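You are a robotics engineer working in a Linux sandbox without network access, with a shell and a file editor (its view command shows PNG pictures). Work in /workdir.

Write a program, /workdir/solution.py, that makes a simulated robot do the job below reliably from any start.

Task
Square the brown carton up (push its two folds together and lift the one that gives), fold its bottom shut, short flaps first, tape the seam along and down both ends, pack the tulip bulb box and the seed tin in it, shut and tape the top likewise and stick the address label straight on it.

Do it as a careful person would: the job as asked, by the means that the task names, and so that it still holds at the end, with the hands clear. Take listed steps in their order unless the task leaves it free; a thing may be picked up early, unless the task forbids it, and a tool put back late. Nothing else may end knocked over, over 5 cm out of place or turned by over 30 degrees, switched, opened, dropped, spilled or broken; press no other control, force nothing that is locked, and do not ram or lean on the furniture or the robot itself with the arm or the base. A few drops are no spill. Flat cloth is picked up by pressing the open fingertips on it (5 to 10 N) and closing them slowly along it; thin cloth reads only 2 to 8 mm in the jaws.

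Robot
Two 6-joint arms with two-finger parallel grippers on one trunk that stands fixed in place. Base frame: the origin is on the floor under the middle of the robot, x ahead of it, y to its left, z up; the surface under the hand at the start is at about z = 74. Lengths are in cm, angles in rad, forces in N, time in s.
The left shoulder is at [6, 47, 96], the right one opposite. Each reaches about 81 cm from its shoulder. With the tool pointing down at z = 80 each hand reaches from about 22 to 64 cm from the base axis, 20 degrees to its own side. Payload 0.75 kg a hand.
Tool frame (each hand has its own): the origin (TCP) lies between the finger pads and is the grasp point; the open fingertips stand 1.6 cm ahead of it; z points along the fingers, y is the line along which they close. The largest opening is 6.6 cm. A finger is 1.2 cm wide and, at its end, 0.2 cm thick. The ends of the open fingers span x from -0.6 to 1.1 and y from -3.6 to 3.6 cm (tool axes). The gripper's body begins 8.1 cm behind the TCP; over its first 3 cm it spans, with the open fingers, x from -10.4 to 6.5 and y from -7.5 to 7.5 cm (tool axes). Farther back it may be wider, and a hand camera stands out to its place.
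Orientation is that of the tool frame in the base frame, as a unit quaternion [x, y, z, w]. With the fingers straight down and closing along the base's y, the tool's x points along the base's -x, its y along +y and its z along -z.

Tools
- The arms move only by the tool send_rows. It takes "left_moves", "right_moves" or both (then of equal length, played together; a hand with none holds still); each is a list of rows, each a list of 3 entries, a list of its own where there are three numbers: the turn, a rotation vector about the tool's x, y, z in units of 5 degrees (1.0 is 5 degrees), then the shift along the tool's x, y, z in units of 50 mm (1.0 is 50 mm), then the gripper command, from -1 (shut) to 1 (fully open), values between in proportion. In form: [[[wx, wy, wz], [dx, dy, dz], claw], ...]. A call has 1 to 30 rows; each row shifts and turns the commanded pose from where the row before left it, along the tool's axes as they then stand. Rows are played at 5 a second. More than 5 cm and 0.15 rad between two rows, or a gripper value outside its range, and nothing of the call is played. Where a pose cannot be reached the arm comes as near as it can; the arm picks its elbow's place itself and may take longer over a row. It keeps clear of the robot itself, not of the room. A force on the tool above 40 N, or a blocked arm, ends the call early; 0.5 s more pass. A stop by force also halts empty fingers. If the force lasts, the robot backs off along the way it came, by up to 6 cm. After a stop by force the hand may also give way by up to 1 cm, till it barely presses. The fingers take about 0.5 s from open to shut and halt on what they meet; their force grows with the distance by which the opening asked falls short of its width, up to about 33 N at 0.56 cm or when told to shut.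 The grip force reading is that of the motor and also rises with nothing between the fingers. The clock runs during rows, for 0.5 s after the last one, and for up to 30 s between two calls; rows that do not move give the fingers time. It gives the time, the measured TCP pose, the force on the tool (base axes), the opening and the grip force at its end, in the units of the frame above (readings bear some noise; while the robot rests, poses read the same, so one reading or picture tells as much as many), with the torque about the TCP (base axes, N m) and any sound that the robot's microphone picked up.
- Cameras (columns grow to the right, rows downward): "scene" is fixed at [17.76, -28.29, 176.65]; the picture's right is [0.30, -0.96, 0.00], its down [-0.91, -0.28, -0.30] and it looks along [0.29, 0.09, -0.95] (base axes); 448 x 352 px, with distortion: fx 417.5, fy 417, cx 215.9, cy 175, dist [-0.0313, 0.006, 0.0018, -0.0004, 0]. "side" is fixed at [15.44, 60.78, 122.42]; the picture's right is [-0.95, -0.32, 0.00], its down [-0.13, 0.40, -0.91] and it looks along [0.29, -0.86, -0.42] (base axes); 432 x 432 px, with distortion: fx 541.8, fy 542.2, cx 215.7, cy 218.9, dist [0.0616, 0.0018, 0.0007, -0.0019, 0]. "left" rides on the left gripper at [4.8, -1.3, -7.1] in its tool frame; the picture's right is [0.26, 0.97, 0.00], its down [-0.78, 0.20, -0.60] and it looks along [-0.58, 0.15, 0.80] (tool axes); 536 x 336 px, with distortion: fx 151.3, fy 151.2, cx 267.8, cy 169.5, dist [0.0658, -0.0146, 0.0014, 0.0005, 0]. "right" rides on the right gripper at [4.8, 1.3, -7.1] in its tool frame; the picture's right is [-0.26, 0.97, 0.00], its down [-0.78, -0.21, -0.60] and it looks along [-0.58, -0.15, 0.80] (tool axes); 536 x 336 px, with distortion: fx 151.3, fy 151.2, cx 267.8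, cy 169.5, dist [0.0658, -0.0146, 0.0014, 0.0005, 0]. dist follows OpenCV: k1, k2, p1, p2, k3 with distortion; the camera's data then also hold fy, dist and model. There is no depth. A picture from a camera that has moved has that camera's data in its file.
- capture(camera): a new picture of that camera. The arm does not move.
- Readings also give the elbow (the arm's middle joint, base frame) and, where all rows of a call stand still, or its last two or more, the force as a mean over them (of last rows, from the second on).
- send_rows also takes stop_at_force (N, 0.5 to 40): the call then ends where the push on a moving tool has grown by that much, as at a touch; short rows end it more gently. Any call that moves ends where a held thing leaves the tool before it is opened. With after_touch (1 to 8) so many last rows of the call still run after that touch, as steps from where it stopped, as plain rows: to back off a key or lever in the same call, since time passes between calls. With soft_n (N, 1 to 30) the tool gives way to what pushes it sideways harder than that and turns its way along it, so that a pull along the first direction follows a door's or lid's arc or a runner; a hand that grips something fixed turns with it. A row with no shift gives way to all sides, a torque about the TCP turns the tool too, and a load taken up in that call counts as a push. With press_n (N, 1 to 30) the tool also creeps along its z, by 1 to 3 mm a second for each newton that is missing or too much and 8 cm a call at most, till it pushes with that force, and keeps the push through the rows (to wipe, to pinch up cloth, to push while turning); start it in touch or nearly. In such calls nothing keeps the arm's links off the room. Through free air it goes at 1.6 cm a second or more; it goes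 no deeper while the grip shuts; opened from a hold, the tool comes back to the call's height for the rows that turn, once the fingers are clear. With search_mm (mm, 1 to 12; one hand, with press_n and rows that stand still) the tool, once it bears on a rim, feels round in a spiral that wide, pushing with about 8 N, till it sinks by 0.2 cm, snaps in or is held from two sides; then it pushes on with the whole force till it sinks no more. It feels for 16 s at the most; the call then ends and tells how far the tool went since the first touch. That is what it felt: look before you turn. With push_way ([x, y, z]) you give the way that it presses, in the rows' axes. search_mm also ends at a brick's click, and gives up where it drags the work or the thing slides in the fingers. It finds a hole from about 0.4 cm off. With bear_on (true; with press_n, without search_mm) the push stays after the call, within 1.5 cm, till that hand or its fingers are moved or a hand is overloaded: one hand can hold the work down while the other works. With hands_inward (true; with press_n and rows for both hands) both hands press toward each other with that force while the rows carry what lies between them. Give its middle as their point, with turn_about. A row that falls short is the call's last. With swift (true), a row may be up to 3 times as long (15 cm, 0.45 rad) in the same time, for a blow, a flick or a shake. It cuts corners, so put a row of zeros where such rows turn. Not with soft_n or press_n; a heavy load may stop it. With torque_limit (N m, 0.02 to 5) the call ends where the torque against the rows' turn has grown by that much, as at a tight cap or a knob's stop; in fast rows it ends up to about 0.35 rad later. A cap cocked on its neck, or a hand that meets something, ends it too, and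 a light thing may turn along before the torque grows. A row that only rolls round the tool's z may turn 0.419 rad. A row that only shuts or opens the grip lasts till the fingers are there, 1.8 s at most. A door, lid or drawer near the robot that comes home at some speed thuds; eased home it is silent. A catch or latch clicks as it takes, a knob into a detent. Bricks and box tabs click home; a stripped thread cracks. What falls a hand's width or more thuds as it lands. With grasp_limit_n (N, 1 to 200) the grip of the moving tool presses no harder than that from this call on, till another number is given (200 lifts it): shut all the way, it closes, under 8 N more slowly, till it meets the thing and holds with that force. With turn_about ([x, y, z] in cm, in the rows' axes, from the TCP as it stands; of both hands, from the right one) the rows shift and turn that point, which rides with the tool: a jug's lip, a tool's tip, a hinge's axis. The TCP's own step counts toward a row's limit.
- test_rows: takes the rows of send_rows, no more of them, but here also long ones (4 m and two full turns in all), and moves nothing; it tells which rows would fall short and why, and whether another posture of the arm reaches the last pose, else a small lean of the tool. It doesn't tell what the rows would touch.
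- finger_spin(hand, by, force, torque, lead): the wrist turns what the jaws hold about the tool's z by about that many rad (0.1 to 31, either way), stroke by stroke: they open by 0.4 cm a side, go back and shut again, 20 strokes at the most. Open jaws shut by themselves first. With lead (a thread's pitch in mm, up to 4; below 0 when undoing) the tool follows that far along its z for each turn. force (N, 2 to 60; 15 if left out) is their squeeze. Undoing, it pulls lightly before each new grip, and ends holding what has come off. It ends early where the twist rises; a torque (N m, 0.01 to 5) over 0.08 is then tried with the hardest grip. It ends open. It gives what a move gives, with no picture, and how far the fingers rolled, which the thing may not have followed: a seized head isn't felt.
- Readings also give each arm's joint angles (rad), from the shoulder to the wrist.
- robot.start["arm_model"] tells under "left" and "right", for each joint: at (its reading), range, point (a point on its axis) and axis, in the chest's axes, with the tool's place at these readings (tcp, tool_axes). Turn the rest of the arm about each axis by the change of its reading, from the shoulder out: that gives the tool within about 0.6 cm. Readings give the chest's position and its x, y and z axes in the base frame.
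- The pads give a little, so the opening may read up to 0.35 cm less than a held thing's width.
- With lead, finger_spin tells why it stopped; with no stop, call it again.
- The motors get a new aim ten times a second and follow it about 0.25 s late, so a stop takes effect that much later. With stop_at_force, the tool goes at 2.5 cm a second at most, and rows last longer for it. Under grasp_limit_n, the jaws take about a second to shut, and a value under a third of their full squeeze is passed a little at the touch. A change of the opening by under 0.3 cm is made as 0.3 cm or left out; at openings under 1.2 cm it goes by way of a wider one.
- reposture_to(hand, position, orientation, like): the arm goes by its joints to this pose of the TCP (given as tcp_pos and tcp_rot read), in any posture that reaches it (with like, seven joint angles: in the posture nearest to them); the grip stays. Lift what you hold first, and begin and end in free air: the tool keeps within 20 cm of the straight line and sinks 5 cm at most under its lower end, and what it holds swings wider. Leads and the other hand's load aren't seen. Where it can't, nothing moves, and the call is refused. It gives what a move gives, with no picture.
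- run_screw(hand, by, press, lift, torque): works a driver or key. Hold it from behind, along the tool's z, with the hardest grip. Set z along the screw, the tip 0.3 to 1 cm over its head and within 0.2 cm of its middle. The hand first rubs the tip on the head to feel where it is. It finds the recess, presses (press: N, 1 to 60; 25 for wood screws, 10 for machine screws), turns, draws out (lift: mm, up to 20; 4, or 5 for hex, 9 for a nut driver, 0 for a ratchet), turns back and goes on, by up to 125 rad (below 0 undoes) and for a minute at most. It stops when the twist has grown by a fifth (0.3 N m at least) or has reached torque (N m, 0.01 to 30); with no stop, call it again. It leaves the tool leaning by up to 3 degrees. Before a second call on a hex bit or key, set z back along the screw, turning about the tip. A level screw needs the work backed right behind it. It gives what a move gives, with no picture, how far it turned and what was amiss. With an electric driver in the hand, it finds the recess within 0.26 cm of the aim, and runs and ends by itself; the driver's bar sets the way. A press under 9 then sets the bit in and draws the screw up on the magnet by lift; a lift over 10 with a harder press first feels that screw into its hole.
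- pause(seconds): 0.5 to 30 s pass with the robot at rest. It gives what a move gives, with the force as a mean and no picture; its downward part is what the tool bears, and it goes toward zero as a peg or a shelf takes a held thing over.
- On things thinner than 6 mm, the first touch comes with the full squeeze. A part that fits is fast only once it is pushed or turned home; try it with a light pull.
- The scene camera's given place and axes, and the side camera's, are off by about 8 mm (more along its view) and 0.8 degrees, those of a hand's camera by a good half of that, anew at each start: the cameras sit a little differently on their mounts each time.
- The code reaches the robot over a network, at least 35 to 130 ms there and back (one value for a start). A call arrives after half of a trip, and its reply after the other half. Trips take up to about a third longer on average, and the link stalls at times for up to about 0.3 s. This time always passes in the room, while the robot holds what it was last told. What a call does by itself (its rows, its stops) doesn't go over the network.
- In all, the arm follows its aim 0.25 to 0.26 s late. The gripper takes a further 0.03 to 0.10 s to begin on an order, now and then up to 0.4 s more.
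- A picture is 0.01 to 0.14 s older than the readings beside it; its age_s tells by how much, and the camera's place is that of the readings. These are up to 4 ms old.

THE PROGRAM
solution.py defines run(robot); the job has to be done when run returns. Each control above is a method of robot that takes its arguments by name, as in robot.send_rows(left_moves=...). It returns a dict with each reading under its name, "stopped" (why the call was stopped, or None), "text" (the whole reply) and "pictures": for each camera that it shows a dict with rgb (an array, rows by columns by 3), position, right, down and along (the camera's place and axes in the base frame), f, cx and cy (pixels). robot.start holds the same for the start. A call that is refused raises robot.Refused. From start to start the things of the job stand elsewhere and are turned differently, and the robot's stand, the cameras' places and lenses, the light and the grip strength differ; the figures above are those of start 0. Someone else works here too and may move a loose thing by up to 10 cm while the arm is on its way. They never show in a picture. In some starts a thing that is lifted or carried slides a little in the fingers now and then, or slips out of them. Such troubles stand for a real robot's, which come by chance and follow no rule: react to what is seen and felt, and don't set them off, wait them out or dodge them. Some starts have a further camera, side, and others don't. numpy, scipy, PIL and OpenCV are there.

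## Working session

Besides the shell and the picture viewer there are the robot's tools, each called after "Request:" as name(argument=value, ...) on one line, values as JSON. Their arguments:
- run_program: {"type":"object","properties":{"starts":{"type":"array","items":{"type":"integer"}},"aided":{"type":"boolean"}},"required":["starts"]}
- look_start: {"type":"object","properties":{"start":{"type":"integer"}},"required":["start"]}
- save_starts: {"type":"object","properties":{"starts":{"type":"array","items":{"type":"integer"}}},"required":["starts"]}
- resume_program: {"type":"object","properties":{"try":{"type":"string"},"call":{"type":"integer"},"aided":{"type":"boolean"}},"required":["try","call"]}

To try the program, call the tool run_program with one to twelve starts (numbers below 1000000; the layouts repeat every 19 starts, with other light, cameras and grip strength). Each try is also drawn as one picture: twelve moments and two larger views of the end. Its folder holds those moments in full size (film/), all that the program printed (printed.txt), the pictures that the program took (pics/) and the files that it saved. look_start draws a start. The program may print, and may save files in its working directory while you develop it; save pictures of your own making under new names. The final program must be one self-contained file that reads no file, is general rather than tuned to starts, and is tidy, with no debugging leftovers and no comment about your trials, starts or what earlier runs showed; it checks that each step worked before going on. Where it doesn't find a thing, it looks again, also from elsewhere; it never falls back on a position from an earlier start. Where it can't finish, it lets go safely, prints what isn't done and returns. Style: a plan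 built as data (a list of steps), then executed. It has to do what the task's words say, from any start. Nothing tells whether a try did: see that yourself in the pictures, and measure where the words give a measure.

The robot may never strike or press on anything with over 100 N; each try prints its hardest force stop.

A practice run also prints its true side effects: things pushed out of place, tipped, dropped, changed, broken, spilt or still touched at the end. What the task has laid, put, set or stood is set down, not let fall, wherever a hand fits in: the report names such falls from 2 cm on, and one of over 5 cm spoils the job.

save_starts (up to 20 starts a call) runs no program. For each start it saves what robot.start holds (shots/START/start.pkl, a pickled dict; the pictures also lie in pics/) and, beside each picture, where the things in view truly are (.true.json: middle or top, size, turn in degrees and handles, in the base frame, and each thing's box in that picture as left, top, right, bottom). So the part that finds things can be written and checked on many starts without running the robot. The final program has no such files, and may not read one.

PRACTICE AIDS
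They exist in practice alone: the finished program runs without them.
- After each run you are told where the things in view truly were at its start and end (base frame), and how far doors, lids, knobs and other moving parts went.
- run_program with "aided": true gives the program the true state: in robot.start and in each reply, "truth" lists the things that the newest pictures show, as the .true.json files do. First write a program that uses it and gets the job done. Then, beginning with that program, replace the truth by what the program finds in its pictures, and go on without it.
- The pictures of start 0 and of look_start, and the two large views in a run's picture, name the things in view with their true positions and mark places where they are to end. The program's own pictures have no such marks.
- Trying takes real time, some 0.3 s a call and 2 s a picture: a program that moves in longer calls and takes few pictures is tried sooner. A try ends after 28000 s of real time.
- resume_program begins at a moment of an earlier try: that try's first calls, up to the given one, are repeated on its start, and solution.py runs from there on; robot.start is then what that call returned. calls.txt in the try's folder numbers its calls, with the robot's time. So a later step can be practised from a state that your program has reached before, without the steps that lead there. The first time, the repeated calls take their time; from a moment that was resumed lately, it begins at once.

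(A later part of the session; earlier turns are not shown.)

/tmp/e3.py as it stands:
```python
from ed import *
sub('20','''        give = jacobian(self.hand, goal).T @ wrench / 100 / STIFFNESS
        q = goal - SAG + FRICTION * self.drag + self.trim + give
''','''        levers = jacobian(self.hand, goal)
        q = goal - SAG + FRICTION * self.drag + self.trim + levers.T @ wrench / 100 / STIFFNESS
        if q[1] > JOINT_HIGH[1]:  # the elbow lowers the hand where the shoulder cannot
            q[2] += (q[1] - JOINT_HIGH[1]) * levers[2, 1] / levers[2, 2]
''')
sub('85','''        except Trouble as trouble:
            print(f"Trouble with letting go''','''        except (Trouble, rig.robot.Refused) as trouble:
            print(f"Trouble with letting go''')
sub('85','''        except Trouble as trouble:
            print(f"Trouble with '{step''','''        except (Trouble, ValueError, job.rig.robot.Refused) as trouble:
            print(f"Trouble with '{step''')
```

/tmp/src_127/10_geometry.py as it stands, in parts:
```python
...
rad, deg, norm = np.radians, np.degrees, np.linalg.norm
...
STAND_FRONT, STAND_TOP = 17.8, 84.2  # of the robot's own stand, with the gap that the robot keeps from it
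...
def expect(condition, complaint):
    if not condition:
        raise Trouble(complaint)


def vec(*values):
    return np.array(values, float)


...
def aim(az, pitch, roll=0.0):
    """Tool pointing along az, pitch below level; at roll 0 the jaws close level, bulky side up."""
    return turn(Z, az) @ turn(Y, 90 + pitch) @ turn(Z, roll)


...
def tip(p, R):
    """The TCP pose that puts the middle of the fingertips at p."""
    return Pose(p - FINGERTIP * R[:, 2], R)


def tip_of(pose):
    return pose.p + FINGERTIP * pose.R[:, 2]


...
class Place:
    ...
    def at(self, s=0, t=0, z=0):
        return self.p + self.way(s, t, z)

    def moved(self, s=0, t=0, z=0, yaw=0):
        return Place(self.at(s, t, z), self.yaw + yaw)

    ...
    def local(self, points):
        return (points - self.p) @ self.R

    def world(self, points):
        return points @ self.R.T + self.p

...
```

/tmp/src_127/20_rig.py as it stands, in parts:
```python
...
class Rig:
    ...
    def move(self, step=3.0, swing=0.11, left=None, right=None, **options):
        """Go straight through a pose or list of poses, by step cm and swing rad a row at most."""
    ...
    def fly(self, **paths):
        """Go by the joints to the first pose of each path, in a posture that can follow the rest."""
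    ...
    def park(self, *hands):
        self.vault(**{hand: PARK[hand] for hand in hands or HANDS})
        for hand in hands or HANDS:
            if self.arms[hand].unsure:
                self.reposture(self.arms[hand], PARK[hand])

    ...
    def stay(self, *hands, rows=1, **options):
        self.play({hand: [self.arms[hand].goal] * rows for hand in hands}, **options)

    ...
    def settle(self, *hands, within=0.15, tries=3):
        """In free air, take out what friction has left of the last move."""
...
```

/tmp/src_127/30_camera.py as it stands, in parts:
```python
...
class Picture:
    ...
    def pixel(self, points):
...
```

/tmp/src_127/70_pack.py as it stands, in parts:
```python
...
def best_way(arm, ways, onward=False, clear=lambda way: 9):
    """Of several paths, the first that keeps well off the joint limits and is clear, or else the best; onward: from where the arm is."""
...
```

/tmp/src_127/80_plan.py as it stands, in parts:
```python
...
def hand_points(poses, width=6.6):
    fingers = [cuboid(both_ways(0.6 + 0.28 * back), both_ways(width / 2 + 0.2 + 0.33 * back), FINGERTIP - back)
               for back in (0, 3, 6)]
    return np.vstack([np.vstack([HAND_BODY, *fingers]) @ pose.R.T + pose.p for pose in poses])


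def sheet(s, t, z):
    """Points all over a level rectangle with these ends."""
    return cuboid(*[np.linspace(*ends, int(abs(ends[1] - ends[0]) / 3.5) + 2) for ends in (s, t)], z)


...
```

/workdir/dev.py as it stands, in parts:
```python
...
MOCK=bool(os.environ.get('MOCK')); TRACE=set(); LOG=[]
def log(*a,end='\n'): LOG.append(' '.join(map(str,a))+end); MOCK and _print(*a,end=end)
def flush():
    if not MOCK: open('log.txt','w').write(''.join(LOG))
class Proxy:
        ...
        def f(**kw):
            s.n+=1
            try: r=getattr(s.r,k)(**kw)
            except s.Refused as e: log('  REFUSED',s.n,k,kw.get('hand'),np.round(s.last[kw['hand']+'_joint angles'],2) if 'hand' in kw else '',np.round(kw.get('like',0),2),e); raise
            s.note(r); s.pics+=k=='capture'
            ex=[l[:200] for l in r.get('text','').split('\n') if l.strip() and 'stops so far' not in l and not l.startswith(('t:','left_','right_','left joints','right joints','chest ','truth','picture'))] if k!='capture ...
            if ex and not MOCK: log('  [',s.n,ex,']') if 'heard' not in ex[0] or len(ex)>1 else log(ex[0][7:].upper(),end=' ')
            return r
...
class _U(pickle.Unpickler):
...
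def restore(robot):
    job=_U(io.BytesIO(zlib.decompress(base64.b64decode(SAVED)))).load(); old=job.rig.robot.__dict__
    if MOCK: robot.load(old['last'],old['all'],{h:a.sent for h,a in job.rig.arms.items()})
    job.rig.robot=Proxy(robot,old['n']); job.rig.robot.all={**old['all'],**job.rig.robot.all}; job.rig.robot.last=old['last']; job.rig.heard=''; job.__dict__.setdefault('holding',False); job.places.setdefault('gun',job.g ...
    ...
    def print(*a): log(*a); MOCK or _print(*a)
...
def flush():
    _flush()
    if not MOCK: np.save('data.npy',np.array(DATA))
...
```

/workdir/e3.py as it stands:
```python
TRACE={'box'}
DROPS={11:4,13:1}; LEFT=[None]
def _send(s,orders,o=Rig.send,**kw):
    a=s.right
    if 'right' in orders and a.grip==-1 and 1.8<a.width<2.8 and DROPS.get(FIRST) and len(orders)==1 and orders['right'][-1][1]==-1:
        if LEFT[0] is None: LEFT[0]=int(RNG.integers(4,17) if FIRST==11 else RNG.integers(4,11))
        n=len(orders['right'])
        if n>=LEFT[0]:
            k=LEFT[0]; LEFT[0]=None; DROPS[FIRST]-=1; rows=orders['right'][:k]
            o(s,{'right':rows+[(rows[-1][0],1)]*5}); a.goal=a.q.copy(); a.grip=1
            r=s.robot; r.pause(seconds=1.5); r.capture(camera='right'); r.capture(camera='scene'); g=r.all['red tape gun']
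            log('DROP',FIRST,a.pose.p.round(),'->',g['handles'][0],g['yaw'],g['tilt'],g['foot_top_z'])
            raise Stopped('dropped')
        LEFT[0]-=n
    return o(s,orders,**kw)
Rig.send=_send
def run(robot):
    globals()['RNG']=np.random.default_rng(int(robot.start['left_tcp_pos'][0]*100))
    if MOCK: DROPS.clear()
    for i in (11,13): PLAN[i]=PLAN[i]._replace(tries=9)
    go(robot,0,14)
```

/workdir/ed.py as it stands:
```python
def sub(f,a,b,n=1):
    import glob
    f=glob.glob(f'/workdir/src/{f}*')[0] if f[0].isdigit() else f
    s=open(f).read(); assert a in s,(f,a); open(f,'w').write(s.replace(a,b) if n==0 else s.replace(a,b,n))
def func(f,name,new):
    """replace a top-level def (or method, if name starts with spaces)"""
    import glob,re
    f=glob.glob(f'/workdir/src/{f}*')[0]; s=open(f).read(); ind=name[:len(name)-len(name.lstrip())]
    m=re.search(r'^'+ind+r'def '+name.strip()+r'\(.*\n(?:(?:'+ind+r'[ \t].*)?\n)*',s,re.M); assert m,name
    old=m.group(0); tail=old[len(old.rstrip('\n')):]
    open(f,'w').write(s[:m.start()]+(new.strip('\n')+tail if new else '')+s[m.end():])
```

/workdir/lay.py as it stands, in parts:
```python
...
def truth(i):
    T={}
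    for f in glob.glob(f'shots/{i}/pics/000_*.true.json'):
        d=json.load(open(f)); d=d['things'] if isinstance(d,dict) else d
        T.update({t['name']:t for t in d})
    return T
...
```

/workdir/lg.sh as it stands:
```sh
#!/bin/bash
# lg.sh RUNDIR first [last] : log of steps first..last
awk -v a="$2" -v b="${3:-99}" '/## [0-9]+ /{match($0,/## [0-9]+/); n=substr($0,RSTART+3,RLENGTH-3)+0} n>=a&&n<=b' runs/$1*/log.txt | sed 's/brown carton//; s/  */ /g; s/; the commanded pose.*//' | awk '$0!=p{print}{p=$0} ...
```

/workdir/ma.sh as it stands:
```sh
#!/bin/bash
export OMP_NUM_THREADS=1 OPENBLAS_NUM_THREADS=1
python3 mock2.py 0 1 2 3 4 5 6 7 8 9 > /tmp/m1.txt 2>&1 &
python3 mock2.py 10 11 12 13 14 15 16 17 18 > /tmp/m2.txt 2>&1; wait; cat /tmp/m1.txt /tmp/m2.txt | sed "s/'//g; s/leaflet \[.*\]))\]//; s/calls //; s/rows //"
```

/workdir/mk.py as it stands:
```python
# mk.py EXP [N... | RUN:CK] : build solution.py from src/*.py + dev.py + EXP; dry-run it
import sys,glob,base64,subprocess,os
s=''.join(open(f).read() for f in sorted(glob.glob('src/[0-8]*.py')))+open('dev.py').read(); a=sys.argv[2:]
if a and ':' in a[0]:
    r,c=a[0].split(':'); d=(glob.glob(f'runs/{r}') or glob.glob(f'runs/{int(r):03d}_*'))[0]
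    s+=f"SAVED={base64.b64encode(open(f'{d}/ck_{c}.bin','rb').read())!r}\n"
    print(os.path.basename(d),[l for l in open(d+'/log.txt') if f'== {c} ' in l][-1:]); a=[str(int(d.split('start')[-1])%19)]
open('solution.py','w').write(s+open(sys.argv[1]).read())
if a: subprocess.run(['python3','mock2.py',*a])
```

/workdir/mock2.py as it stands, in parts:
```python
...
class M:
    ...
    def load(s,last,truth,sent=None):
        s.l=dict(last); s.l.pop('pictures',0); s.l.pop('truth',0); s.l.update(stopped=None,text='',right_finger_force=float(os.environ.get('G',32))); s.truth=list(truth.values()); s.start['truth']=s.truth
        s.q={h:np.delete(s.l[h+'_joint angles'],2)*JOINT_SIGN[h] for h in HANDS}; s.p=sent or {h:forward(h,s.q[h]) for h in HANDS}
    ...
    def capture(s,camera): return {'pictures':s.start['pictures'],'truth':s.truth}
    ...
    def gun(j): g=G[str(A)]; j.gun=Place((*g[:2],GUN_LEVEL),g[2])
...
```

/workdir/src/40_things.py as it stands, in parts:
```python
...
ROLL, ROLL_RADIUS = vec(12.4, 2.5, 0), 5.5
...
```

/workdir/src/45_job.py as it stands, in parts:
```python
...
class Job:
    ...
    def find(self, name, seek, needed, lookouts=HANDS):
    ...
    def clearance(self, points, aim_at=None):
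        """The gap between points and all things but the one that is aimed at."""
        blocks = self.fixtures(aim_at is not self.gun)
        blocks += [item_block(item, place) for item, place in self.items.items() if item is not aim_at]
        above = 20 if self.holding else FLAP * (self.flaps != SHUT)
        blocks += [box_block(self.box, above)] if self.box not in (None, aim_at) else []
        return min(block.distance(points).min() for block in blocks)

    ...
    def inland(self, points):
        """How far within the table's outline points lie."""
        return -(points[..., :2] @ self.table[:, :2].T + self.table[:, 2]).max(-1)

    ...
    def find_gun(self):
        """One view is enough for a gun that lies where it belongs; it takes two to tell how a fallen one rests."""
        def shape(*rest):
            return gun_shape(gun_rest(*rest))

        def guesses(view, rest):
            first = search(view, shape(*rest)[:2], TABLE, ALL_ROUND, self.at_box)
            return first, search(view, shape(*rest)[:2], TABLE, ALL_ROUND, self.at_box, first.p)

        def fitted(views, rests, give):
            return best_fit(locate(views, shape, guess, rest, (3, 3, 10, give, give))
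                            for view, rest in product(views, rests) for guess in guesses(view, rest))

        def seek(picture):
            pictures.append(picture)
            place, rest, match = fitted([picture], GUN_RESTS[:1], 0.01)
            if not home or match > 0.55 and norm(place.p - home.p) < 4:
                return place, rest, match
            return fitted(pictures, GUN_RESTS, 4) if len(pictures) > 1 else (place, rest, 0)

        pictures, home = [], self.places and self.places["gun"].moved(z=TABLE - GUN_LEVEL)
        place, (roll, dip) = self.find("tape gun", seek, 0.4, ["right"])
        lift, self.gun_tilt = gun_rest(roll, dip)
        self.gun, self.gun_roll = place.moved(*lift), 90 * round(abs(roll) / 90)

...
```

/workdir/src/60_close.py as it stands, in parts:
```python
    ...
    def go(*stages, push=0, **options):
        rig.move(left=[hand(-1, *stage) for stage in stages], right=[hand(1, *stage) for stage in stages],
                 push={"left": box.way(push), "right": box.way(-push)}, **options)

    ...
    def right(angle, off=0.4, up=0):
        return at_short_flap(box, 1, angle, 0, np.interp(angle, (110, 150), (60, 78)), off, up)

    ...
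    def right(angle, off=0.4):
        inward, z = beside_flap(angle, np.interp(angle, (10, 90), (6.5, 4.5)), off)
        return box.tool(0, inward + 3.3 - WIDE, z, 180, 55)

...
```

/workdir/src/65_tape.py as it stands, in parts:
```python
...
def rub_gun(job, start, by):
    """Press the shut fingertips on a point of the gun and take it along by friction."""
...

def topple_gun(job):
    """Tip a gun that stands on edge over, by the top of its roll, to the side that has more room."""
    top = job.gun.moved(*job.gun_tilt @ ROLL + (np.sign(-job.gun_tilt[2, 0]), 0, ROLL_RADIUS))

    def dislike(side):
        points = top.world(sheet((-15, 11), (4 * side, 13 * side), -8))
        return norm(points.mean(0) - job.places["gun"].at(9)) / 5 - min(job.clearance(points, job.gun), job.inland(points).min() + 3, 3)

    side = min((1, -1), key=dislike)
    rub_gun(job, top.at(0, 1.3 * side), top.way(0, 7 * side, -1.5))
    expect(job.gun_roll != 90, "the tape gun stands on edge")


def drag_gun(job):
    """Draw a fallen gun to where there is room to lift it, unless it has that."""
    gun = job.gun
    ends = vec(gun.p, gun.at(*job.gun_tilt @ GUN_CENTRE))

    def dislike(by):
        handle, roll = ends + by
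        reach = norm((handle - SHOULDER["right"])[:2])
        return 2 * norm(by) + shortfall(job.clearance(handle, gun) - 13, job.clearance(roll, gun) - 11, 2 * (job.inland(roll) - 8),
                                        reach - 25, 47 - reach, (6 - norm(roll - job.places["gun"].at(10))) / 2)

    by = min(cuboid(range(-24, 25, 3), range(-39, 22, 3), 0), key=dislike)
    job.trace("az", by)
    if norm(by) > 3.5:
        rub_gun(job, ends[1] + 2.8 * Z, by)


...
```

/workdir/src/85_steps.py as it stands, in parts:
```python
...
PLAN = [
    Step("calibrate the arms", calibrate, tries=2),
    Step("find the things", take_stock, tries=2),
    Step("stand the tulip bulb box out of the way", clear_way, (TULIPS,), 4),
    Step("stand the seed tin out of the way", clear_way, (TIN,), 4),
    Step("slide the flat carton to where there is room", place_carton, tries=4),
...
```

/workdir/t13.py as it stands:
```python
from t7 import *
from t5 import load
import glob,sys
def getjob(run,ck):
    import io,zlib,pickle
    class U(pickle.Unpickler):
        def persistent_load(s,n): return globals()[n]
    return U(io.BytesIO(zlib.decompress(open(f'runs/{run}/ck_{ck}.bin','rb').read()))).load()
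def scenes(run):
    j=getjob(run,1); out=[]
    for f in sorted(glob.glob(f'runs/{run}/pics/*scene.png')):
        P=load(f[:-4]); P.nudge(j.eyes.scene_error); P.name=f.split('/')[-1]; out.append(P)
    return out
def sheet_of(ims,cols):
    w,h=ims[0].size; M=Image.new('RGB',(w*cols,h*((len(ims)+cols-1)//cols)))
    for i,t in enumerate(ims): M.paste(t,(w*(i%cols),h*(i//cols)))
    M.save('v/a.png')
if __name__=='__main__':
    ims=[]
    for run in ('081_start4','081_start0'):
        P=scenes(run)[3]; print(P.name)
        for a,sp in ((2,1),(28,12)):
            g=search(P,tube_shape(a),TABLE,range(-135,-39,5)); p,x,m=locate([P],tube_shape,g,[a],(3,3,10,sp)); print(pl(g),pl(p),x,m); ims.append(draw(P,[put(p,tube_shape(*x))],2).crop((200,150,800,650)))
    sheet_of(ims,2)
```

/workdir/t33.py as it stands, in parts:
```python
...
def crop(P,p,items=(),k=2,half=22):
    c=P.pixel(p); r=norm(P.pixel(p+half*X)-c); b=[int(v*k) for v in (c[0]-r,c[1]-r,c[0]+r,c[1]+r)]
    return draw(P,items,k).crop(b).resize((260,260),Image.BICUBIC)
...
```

View /workdir/v/a.png

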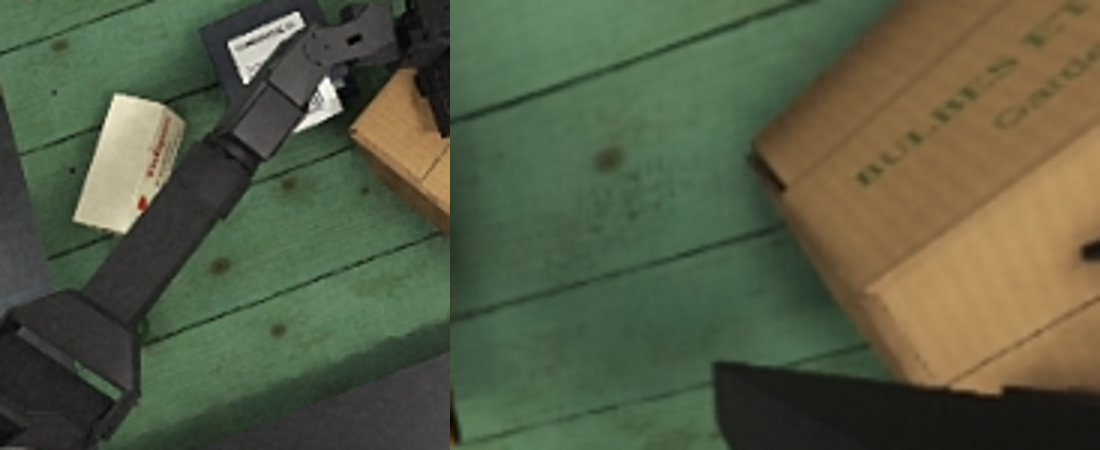

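```bash
cd /workdir && cat > t75.py <<'E'
# t75.py RUN x,y,z half [index...] : crops around a point in the last (or indexed) pictures
from t33 import *
import sys
run=sys.argv[1]; p=vec(*eval(sys.argv[2])); half=float(sys.argv[3]); ims=[]
fs=sorted(glob.glob(f'runs/{run}/pics/*.png'),key=lambda f:int(f.split('/')[-1].split('_')[0]))
for i in map(int,sys.argv[4:]):
    P=load(fs[i][:-4]); c=P.pixel(p); r=norm(P.pixel(p+half*X)-c); print(fs[i])
    ims.append(Image.open(fs[i]).crop([int(v) for v in (c[0]-r,c[1]-r,c[0]+r,c[1]+r)]).resize((400,400),Image.BICUBIC))
sheet_of(ims,len(ims))
E
python3 t75.py 133_start160 29,-46,80 20 -2 -1
```

```text
runs/133_start160/pics/475_scene.png
runs/133_start160/pics/478_right.png
```

View /workdir/v/a.png

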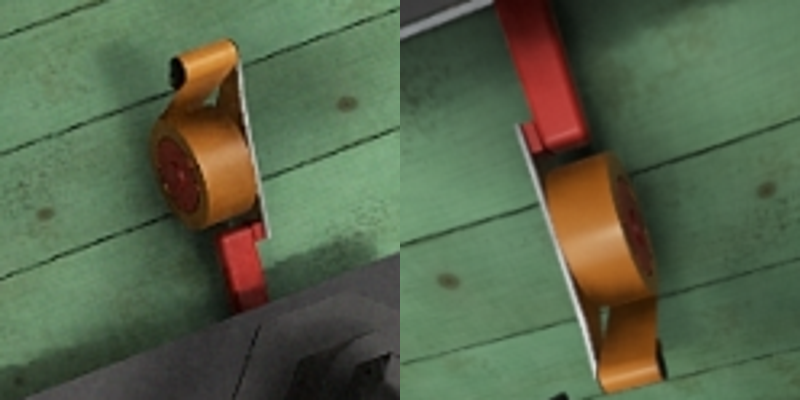

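```bash
cd /workdir && cat > e2.py <<'E'
TRACE={'box'}
def run(robot):
    job=restore(robot); job.rig.moves+=5; globals()['FIRST']=11; rig=job.rig; r=rig.robot
    if MOCK: return
    def tr():
        r.truth={}; r.capture(camera='right'); g=r.truth.get('red tape gun',{})
        log(top.local(tip_of(rig.right.pose)).round(1),rig.right.force.round(),g.get('centre'),g.get('yaw'),g.get('tilt'),g.get('foot_top_z'))
    for side,t0 in ((1,0.3),(-1,0.8),(-1,0)):
        job.find_gun()
        if job.gun_roll!=90: break
        top = job.gun.moved(*job.gun_tilt @ ROLL + (0, 0, ROLL_RADIUS)); log(side,t0,top)
        P=lambda t,z:tip(top.at(0,side*t,z),aim(0,88))
        rig.right.grip=-1; rig.fly(right=[P(t0,14),P(t0,0),P(8,0)]); rig.move(right=P(t0,0.8),step=1.5); rig.settle('right'); rig.right.unsure=True; tr()
        rig.stay('right',rows=8,press_n=7,bear_on=True); tr()
        for t in (1.2,2.4,3.6,4.8,6,7.2):
            rig.move(right=P(t0+t,0.8),step=0.4,press_n=7,bear_on=True); tr()
        rig.move(right=P(8,18)); rig.park('right')
    flush()
E
python3 mk.py e2.py 129_start160:11 | tail -1
```

```text
129_start160 ['== 11 call 295 t 468\n']
```

Request:
resume_program(try="129_start160", call=311, aided=true)

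```text
start 160: the program ran to its end; ended at 598 s after 86 calls; force stops 0; side effects: order carton back bottom is still touched; order carton front bottom is still touched; order gun is still touched; picture: runs/134_start160/film.png
truly, at the start (base frame, cm): brown carton middle [38.8, -20.0, 74.2], turned -81.0 degrees; tulip bulb box middle [27.4, 3.6, 77.5], turned -33.0 degrees; brown carton inside top [34.4, -20.7, 81.8], turned -81.0 degrees; seed tin middle [31.5, 17.3, 77.7], turned -39.0 degrees; address label middle [48.3, 6.1, 81.5], turned -85.0 degrees; label feeder middle [50.9, 6.3, 77.7], turned -85.0 degrees; brown carton back wall middle [41.1, -34.9, 75.1], turned to 178.0 degrees (shut 90.0, open 0.0); brown carton left wall middle [38.4, -17.1, 74.8], turned to 2.0 degrees (shut 90.0, open 0.0); brown carton back bottom flap middle [32.3, -36.2, 75.1], turned to 0.0 degrees (shut 90.0, open 0.0); brown carton right wall middle [41.5, -37.9, 74.4], turned to 2.0 degrees (shut 90.0, open 0.0); brown carton left bottom flap middle [30.0, -18.3, 74.8], turned to 0.0 degrees (shut 90.0, open 0.0); brown carton right bottom flap middle [33.1, -39.1, 74.4], turned to -0.0 degrees (shut 90.0, open 0.0); brown carton left top flap middle [46.8, -15.8, 74.8], turned to 0.0 degrees (shut 90.0, open 0.0); brown carton back top flap middle [49.9, -33.5, 75.1], turned to 0.0 degrees (shut 90.0, open 0.0); brown carton front bottom flap middle [30.1, -21.4, 74.2], turned to 0.0 degrees (shut 90.0, open 0.0); brown carton right top flap middle [49.9, -36.6, 74.4], turned to -0.0 degrees (shut 90.0, open 0.0)
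truly, at the end (base frame, cm): brown carton middle [30.0, -15.3, 86.6], turned -59.0 degrees; tulip bulb box middle [46.1, 23.8, 77.5], turned -33.0 degrees; brown carton inside top [36.5, -11.3, 91.1], turned -59.0 degrees; seed tin middle [31.8, 30.1, 77.7], turned -39.0 degrees; address label middle [48.3, 6.1, 81.5], turned -85.0 degrees; brown carton right bottom flap middle [40.3, -17.3, 91.3], turned to 90.0 degrees (shut 90.0, open 0.0); brown carton back bottom flap middle [40.0, -9.6, 91.7], turned to 90.3 degrees (shut 90.0, open 0.0); brown carton front bottom flap middle [33.2, -13.3, 91.7], turned to 90.3 degrees (shut 90.0, open 0.0); brown carton right wall middle [42.2, -20.6, 86.6], turned to 88.5 degrees (shut 90.0, open 0.0); brown carton left bottom flap middle [33.0, -5.7, 91.3], turned to 90.0 degrees (shut 90.0, open 0.0); brown carton right top flap middle [42.2, -20.6, 78.1], turned to -0.0 degrees (shut 90.0, open 0.0); brown carton left wall middle [31.1, -2.4, 86.6], turned to 88.5 degrees (shut 90.0, open 0.0); brown carton front top flap middle [30.1, -15.2, 77.8], turned to 3.0 degrees (shut 90.0, open 0.0); brown carton left top flap middle [31.1, -2.4, 78.2], turned to 0.0 degrees (shut 90.0, open 0.0); label feeder middle [50.9, 6.3, 77.7], turned -85.0 degrees; red tape gun middle [27.3, -49.1, 78.9], turned -23.0 degrees
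truly, parts that move: brown carton back wall turns from 90 (shut) to 0 (open) degrees: 178 at the start, 178 to 178 on the way, 178 at the end; brown carton left wall turns from 90 (shut) to 0 (open) degrees: 2 at the start, 2 to 88.5 on the way, 88.5 at the end; brown carton back bottom flap turns from 90 (shut) to 0 (open) degrees: 0 at the start, 0 to 90.3 on the way, 90.3 at the end; brown carton right wall turns from 90 (shut) to 0 (open) degrees: 2 at the start, 2 to 88.5 on the way, 88.5 at the end; brown carton left bottom flap turns from 90 (shut) to 0 (open) degrees: 0 at the start, 0 to 90 on the way, 90 at the end; brown carton right bottom flap turns from 90 (shut) to 0 (open) degrees: -0 at the start, -0 to 90 on the way, 90 at the end; brown carton left top flap turns from 90 (shut) to 0 (open) degrees: 0 at the start, 0 to 0 on the way, 0 at the end; brown carton back top flap turns from 90 (shut) to 0 (open) degrees: 0 at the start, 0 to 0 on the way, 0 at the end
```

```bash
cd /workdir && sed 's/  */ /g' runs/134_start160/log.txt | cut -c1-200
```

```text
 see tape gun (19.6,-45.6,-21) [0. 0.] m=0.00 #296 err [0.9 0. ] -12
 see tape gun (18.4,-45.0,-10) [-89.2 -23.3] m=0.70 #300 err [-0.3 0.6] -1
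1 0.3 <<run_path>.Place object at 0x7f643000eb70>
[0. 0.3 0.9] [-3. -0. -0.] [27.7, -47.0, 78.5] -9.0 90 [65.9, 91.1]
[ 0.7 0.4 -0.5] [0. 1. 2.] [27.7, -47.0, 78.5] -9.0 90 [65.9, 91.1]
[ 0.8 1.3 -1.2] [-1. -2. 12.] [27.7, -47.0, 78.5] -9.0 90 [66.0, 91.0]
[ 0.6 2.8 -1.1] [-4. -2. 7.] [27.7, -46.4, 78.8] -5.0 98 [65.8, 91.7]
[ 0.5 4.1 -1.3] [-2. 0. 3.] [27.8, -45.7, 78.9] -1.0 105 [65.9, 92.0]
[ 0.4 5.1 -1.4] [-3. -1. 5.] [27.8, -45.4, 79.0] 1.0 109 [65.9, 92.0]
[ 0.2 6.3 -1.9] [-3. -1. -0.] [27.6, -46.9, 78.5] -7.0 90 [65.8, 91.1]
[ 0. 7.5 -2.6] [-4. -1. 0.] [27.6, -46.9, 78.5] -7.0 90 [65.8, 91.1]
 see tape gun (19.4,-45.7,-19) [ 0. -0.] m=0.00 #324 err [0.8 0.1] -12
 see tape gun (18.1,-45.1,-9) [-89.1 -23.6] m=0.63 #328 err [-0.5 0.7] -2
-1 0.8 <<run_path>.Place object at 0x7f643000ee70>
[-0.1 -0.8 0.5] [ 0. -0. 2.] [27.6, -46.9, 78.5] -7.0 90 [65.8, 91.1]
[-0.1 -0.7 -1.2] [1. 0. 2.] [27.6, -46.9, 78.5] -7.0 90 [65.8, 91.1]
[ 0.4 -1.5 -1.2] [-2. 4. 17.] [27.7, -47.3, 78.7] -9.0 86 [66.3, 91.1]
[ 0.3 -3. -1.1] [ 2. 1. 10.] [27.6, -47.9, 78.9] -12.0 78 [66.3, 91.6]
[ 0.2 -4.3 -1.2] [1. 0. 4.] [27.5, -48.4, 79.0] -17.0 72 [66.1, 91.9]
[-0. -5.5 -1.4] [-2. -1. 5.] [27.3, -48.9, 78.9] -22.0 65 [66.0, 91.9]
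[-0.1 -6.7 -1.8] [-1. 2. 1.] [27.3, -49.1, 78.9] -23.0 63 [66.0, 91.8]
[-0.1 -7.7 -2.4] [-2. 2. 2.] [27.3, -49.1, 78.9] -23.0 63 [66.0, 91.8]
 see tape gun (19.9,-46.8,-32) [0. 0.] m=0.00 #354 err [ 1.3 -0.4] -9
 see tape gun (18.8,-45.8,-29) [-95. -21.8] m=0.56 #358 err [0.2 0.6] -6
-1 0 <<run_path>.Place object at 0x7f643000f350>
[ 0.1 -0.1 0.8] [ 2. -1. 2.] [27.3, -49.1, 78.9] -23.0 63 [66.0, 91.8]
[ 0.1 -0.1 -0.7] [-3. -0. 12.] [27.3, -49.1, 78.9] -23.0 63 [66.0, 91.8]
[ 0. -1.1 -1. ] [ 3. -1. -0.] [27.3, -49.1, 78.9] -23.0 63 [66.0, 91.8]
[ 0.3 -2.3 -1.3] [1. 0. 2.] [27.3, -49.1, 78.9] -23.0 63 [66.0, 91.8]
[ 0.3 -3.4 -1.9] [1. 0. 2.] [27.3, -49.1, 78.9] -23.0 63 [66.0, 91.8]
[ 0.4 -4.6 -2.5] [ 2. -0. 3.] [27.3, -49.1, 78.9] -23.0 63 [66.0, 91.8]
[ 0.5 -5.9 -3.2] [ 1. -0. 2.] [27.3, -49.1, 78.9] -23.0 63 [66.0, 91.8]
[ 0.4 -7.1 -3.8] [-0. -1. 1.] [27.3, -49.1, 78.9] -23.0 63 [66.0, 91.8]
```

```bash
cd /workdir && cat > /tmp/p.py <<'E'
from ed import *
func('65','rub_gun','''def rub_gun(job, *points):
    """Press the shut fingertips on the gun at the first point, and take it along by friction through the others."""
    rig = job.rig

    def way(az, pitch):
        return [tip(point, aim(az, pitch)) for point in (points[0] + 14 * Z, *points, points[-1] + 16 * Z)]

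    path = best_way(rig.right, (way(az, pitch) for pitch in (88, 74, 62) for az in (0, -45, 45, -90, 90, -135, 135)),
                    clear=lambda way: job.clearance(hand_points(way, 0), job.gun))
    rig.right.grip = -1
    rig.fly(right=path)
    rig.move(right=path[1], step=1.5)
    rig.settle("right")
    rig.right.unsure = True
    rig.move(right=[path[1]] * 9 + path[2:-1], step=norm(np.diff(points, axis=0), axis=1).sum() / 19, press_n=7)
    rig.move(right=path[-1])
    rig.park("right")
    job.find_gun()
''')
func('65','topple_gun','''def topple_gun(job):
    """Draw a gun that stands on edge clear of the stand and tip it over by the top of its roll, best onto its side plate."""
    top = job.gun.moved(*job.gun_tilt @ ROLL + ROLL_RADIUS * Z)
    out = np.clip(STAND_FRONT + 5 - job.gun.at(-6)[0], 0, 12) * X

    def dislike(side):
        points = top.world(sheet((-15, 11), (4 * side, 13 * side), -8)) + out
        return 2 * side * job.gun_tilt[1, 2] - min(job.clearance(points, job.gun), job.inland(points).min() + 3, 3)

    side = sorted((1, -1), key=dislike)[job.attempt % 3 == 0]
    rub_gun(job, top.at(0, 0.7 * side), top.at(0, 0.7 * side) + out, top.at(0, 8 * side) + out)
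    expect(job.gun_roll != 90, "the tape gun stands on edge")
''')
sub('65','rub_gun(job, ends[1] + 2.8 * Z, by)','rub_gun(job, ends[1] + 3.4 * Z, ends[1] + 3.4 * Z + by)')
E
PYTHONPATH=. python3 /tmp/p.py
cat > e2.py <<'E'
TRACE={'box'}
def run(robot):
    job=restore(robot); job.rig.moves+=5; job.gun_tilt=None
    if not MOCK:
        f=PLAN[11].action
        def g(job): job.attempt+=1; f(job)
        PLAN[11]=PLAN[11]._replace(action=g,tries=3)
    go(robot,11,12,job)
E
python3 mk.py e2.py 129_start160:11 | tail -1
```

```text
129_start160 ['== 11 call 295 t 468\n']
```

Request:
resume_program(try="129_start160", call=311, aided=true)

```text
start 160: the program ran to its end; ended at 577 s after 40 calls; force stops 0; side effects: order carton back bottom is still touched; order carton front bottom is still touched; order gun is still touched; picture: runs/135_start160/film.png
truly, at the start (base frame, cm): brown carton middle [38.8, -20.0, 74.2], turned -81.0 degrees; tulip bulb box middle [27.4, 3.6, 77.5], turned -33.0 degrees; brown carton inside top [34.4, -20.7, 81.8], turned -81.0 degrees; seed tin middle [31.5, 17.3, 77.7], turned -39.0 degrees; address label middle [48.3, 6.1, 81.5], turned -85.0 degrees; label feeder middle [50.9, 6.3, 77.7], turned -85.0 degrees; brown carton back wall middle [41.1, -34.9, 75.1], turned to 178.0 degrees (shut 90.0, open 0.0); brown carton left wall middle [38.4, -17.1, 74.8], turned to 2.0 degrees (shut 90.0, open 0.0); brown carton back bottom flap middle [32.3, -36.2, 75.1], turned to 0.0 degrees (shut 90.0, open 0.0); brown carton right wall middle [41.5, -37.9, 74.4], turned to 2.0 degrees (shut 90.0, open 0.0); brown carton left bottom flap middle [30.0, -18.3, 74.8], turned to 0.0 degrees (shut 90.0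, open 0.0); brown carton right bottom flap middle [33.1, -39.1, 74.4], turned to -0.0 degrees (shut 90.0, open 0.0); brown carton left top flap middle [46.8, -15.8, 74.8], turned to 0.0 degrees (shut 90.0, open 0.0); brown carton back top flap middle [49.9, -33.5, 75.1], turned to 0.0 degrees (shut 90.0, open 0.0); brown carton front bottom flap middle [30.1, -21.4, 74.2], turned to 0.0 degrees (shut 90.0, open 0.0); brown carton right top flap middle [49.9, -36.6, 74.4], turned to -0.0 degrees (shut 90.0, open 0.0)
truly, at the end (base frame, cm): brown carton middle [30.0, -15.3, 86.6], turned -59.0 degrees; tulip bulb box middle [46.1, 23.8, 77.5], turned -33.0 degrees; brown carton inside top [36.5, -11.3, 91.1], turned -59.0 degrees; seed tin middle [31.8, 30.1, 77.7], turned -39.0 degrees; address label middle [48.3, 6.1, 81.5], turned -85.0 degrees; brown carton right bottom flap middle [40.3, -17.3, 91.3], turned to 90.0 degrees (shut 90.0, open 0.0); brown carton back bottom flap middle [40.0, -9.6, 91.7], turned to 90.3 degrees (shut 90.0, open 0.0); brown carton front bottom flap middle [33.2, -13.3, 91.7], turned to 90.3 degrees (shut 90.0, open 0.0); brown carton right wall middle [42.2, -20.6, 86.6], turned to 88.5 degrees (shut 90.0, open 0.0); red tape gun middle [38.9, -28.2, 109.8], turned 133.0 degrees; brown carton left bottom flap middle [33.0, -5.7, 91.3], turned to 90.0 degrees (shut 90.0, open 0.0); brown carton right top flap middle [42.2, -20.6, 78.1], turned to -0.0 degrees (shut 90.0, open 0.0); brown carton left wall middle [31.1, -2.4, 86.6], turned to 88.5 degrees (shut 90.0, open 0.0); brown carton front top flap middle [30.1, -15.2, 77.8], turned to 3.0 degrees (shut 90.0, open 0.0); brown carton left top flap middle [31.1, -2.4, 78.2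], turned to 0.0 degrees (shut 90.0, open 0.0); label feeder middle [50.9, 6.3, 77.7], turned -85.0 degrees
truly, parts that move: brown carton back wall turns from 90 (shut) to 0 (open) degrees: 178 at the start, 178 to 178 on the way, 178 at the end; brown carton left wall turns from 90 (shut) to 0 (open) degrees: 2 at the start, 2 to 88.5 on the way, 88.5 at the end; brown carton back bottom flap turns from 90 (shut) to 0 (open) degrees: 0 at the start, 0 to 90.3 on the way, 90.3 at the end; brown carton right wall turns from 90 (shut) to 0 (open) degrees: 2 at the start, 2 to 88.5 on the way, 88.5 at the end; brown carton left bottom flap turns from 90 (shut) to 0 (open) degrees: 0 at the start, 0 to 90 on the way, 90 at the end; brown carton right bottom flap turns from 90 (shut) to 0 (open) degrees: -0 at the start, -0 to 90 on the way, 90 at the end; brown carton left top flap turns from 90 (shut) to 0 (open) degrees: 0 at the start, 0 to 0 on the way, 0 at the end; brown carton back top flap turns from 90 (shut) to 0 (open) degrees: 0 at the start, 0 to 0 on the way, 0 at the end
```

```bash
cd /workdir && W=260 ./lg.sh 135_start160 11 | grep -v "m=0.00\|see standing" | head -30
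```

```text
## 11 take the tape gun
 see tape gun (18.3,-45.1,-10) [-89.1 -23. ] m=0.68 #300 err [-0.4 0.5] -1
 see tape gun (24.2,-54.2,-20) [-2.6 -0.2] m=0.75 #314 err [ 0.7 -0.3] 1
 az [6. 0. 0.]
 see tape gun (29.7,-55.1,-18) [-0. -0.] m=0.75 #323
 see held [34.5 0.2 0.3 0. 1. 0.5] m=0.56 #335 true 36.0 [-0.3 0.3 0.1] roller err [-0.1 0.5 0.8]
== 12 call 335 t 577
```

```bash
cd /workdir && cat > /tmp/p.py <<'E'
from ed import *
sub('65','[job.attempt % 3 == 0]','[job.attempt % 4 == 3]')
sub('45','self.find("tape gun", seek, 0.4, ["right"])','self.find("tape gun", seek, 0.34, ["right"])')
E
PYTHONPATH=. python3 /tmp/p.py
sed -i 's/DROPS={11:4,13:1}/DROPS={11:2,13:1,21:1}/; s/if FIRST==11 else/if FIRST!=13 else/; s/go(robot,0,14)/go(robot)/; /tries=9/d; s/RNG.integers(4,17)/RNG.integers(8,18)/; s/^TRACE=.*/TRACE={"box","label"}/' e3.py; python3 mk.py e3.py; ./ma.sh 2>&1 | cut -c1-170 | tail -22
```

```text
0 448 3237 19s {7.stand_carton r stand: 0.5}
1 448 3245 20s {7.stand_carton r stand: 0.6}
2 447 3216 19s {25.take_label l stand: 0.4}
3 432 3116 19s {7.stand_carton r stand: 0.5}
4 417 3024 18s {7.stand_carton r stand: 0.5, 14.go r gun: 0.4}
5 448 3215 19s {7.stand_carton r stand: 0.5}
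6 432 3082 19s {7.stand_carton r stand: 0.3}
7 432 3130 19s {13.return_gun r mount: 0.7, 23.return_gun r mount: 0.7}
8 432 3089 19s {7.stand_carton r stand: 0.5}
9 418 3056 18s {7.stand_carton r stand: 0.7}
10 433 3144 19s {}
11 449 3210 19s {2.carry l feeder: 0.1, 7.stand_carton r mount: 0.5}
12 431 3078 19s {}
13 435 3126 18s {7.stand_carton r room2: 0.0, 7.stand_carton r mount: -1.7, 19.stroke l room1: 0.02, 20.shift_hold l room1: 0.01, 22.shift_hold l room1: 0.01}
14 432 3143 18s {7.stand_carton r mount: 0.4}
15 430 3178 19s {}
16 420 3106 18s {14.go l stand: 0.6, 14.turn_over l stand: 0.6}
17 430 3143 20s {6.overbend_carton l feeder: 0.5, 14.go l feeder: -0.1, 14.turn_over l feeder: 0.0, 17.shift_carton l feeder: 0.2, 25.take_label l stand: 0.4}
18 434 3181 19s {7.stand_carton r stand: 0.5}
```

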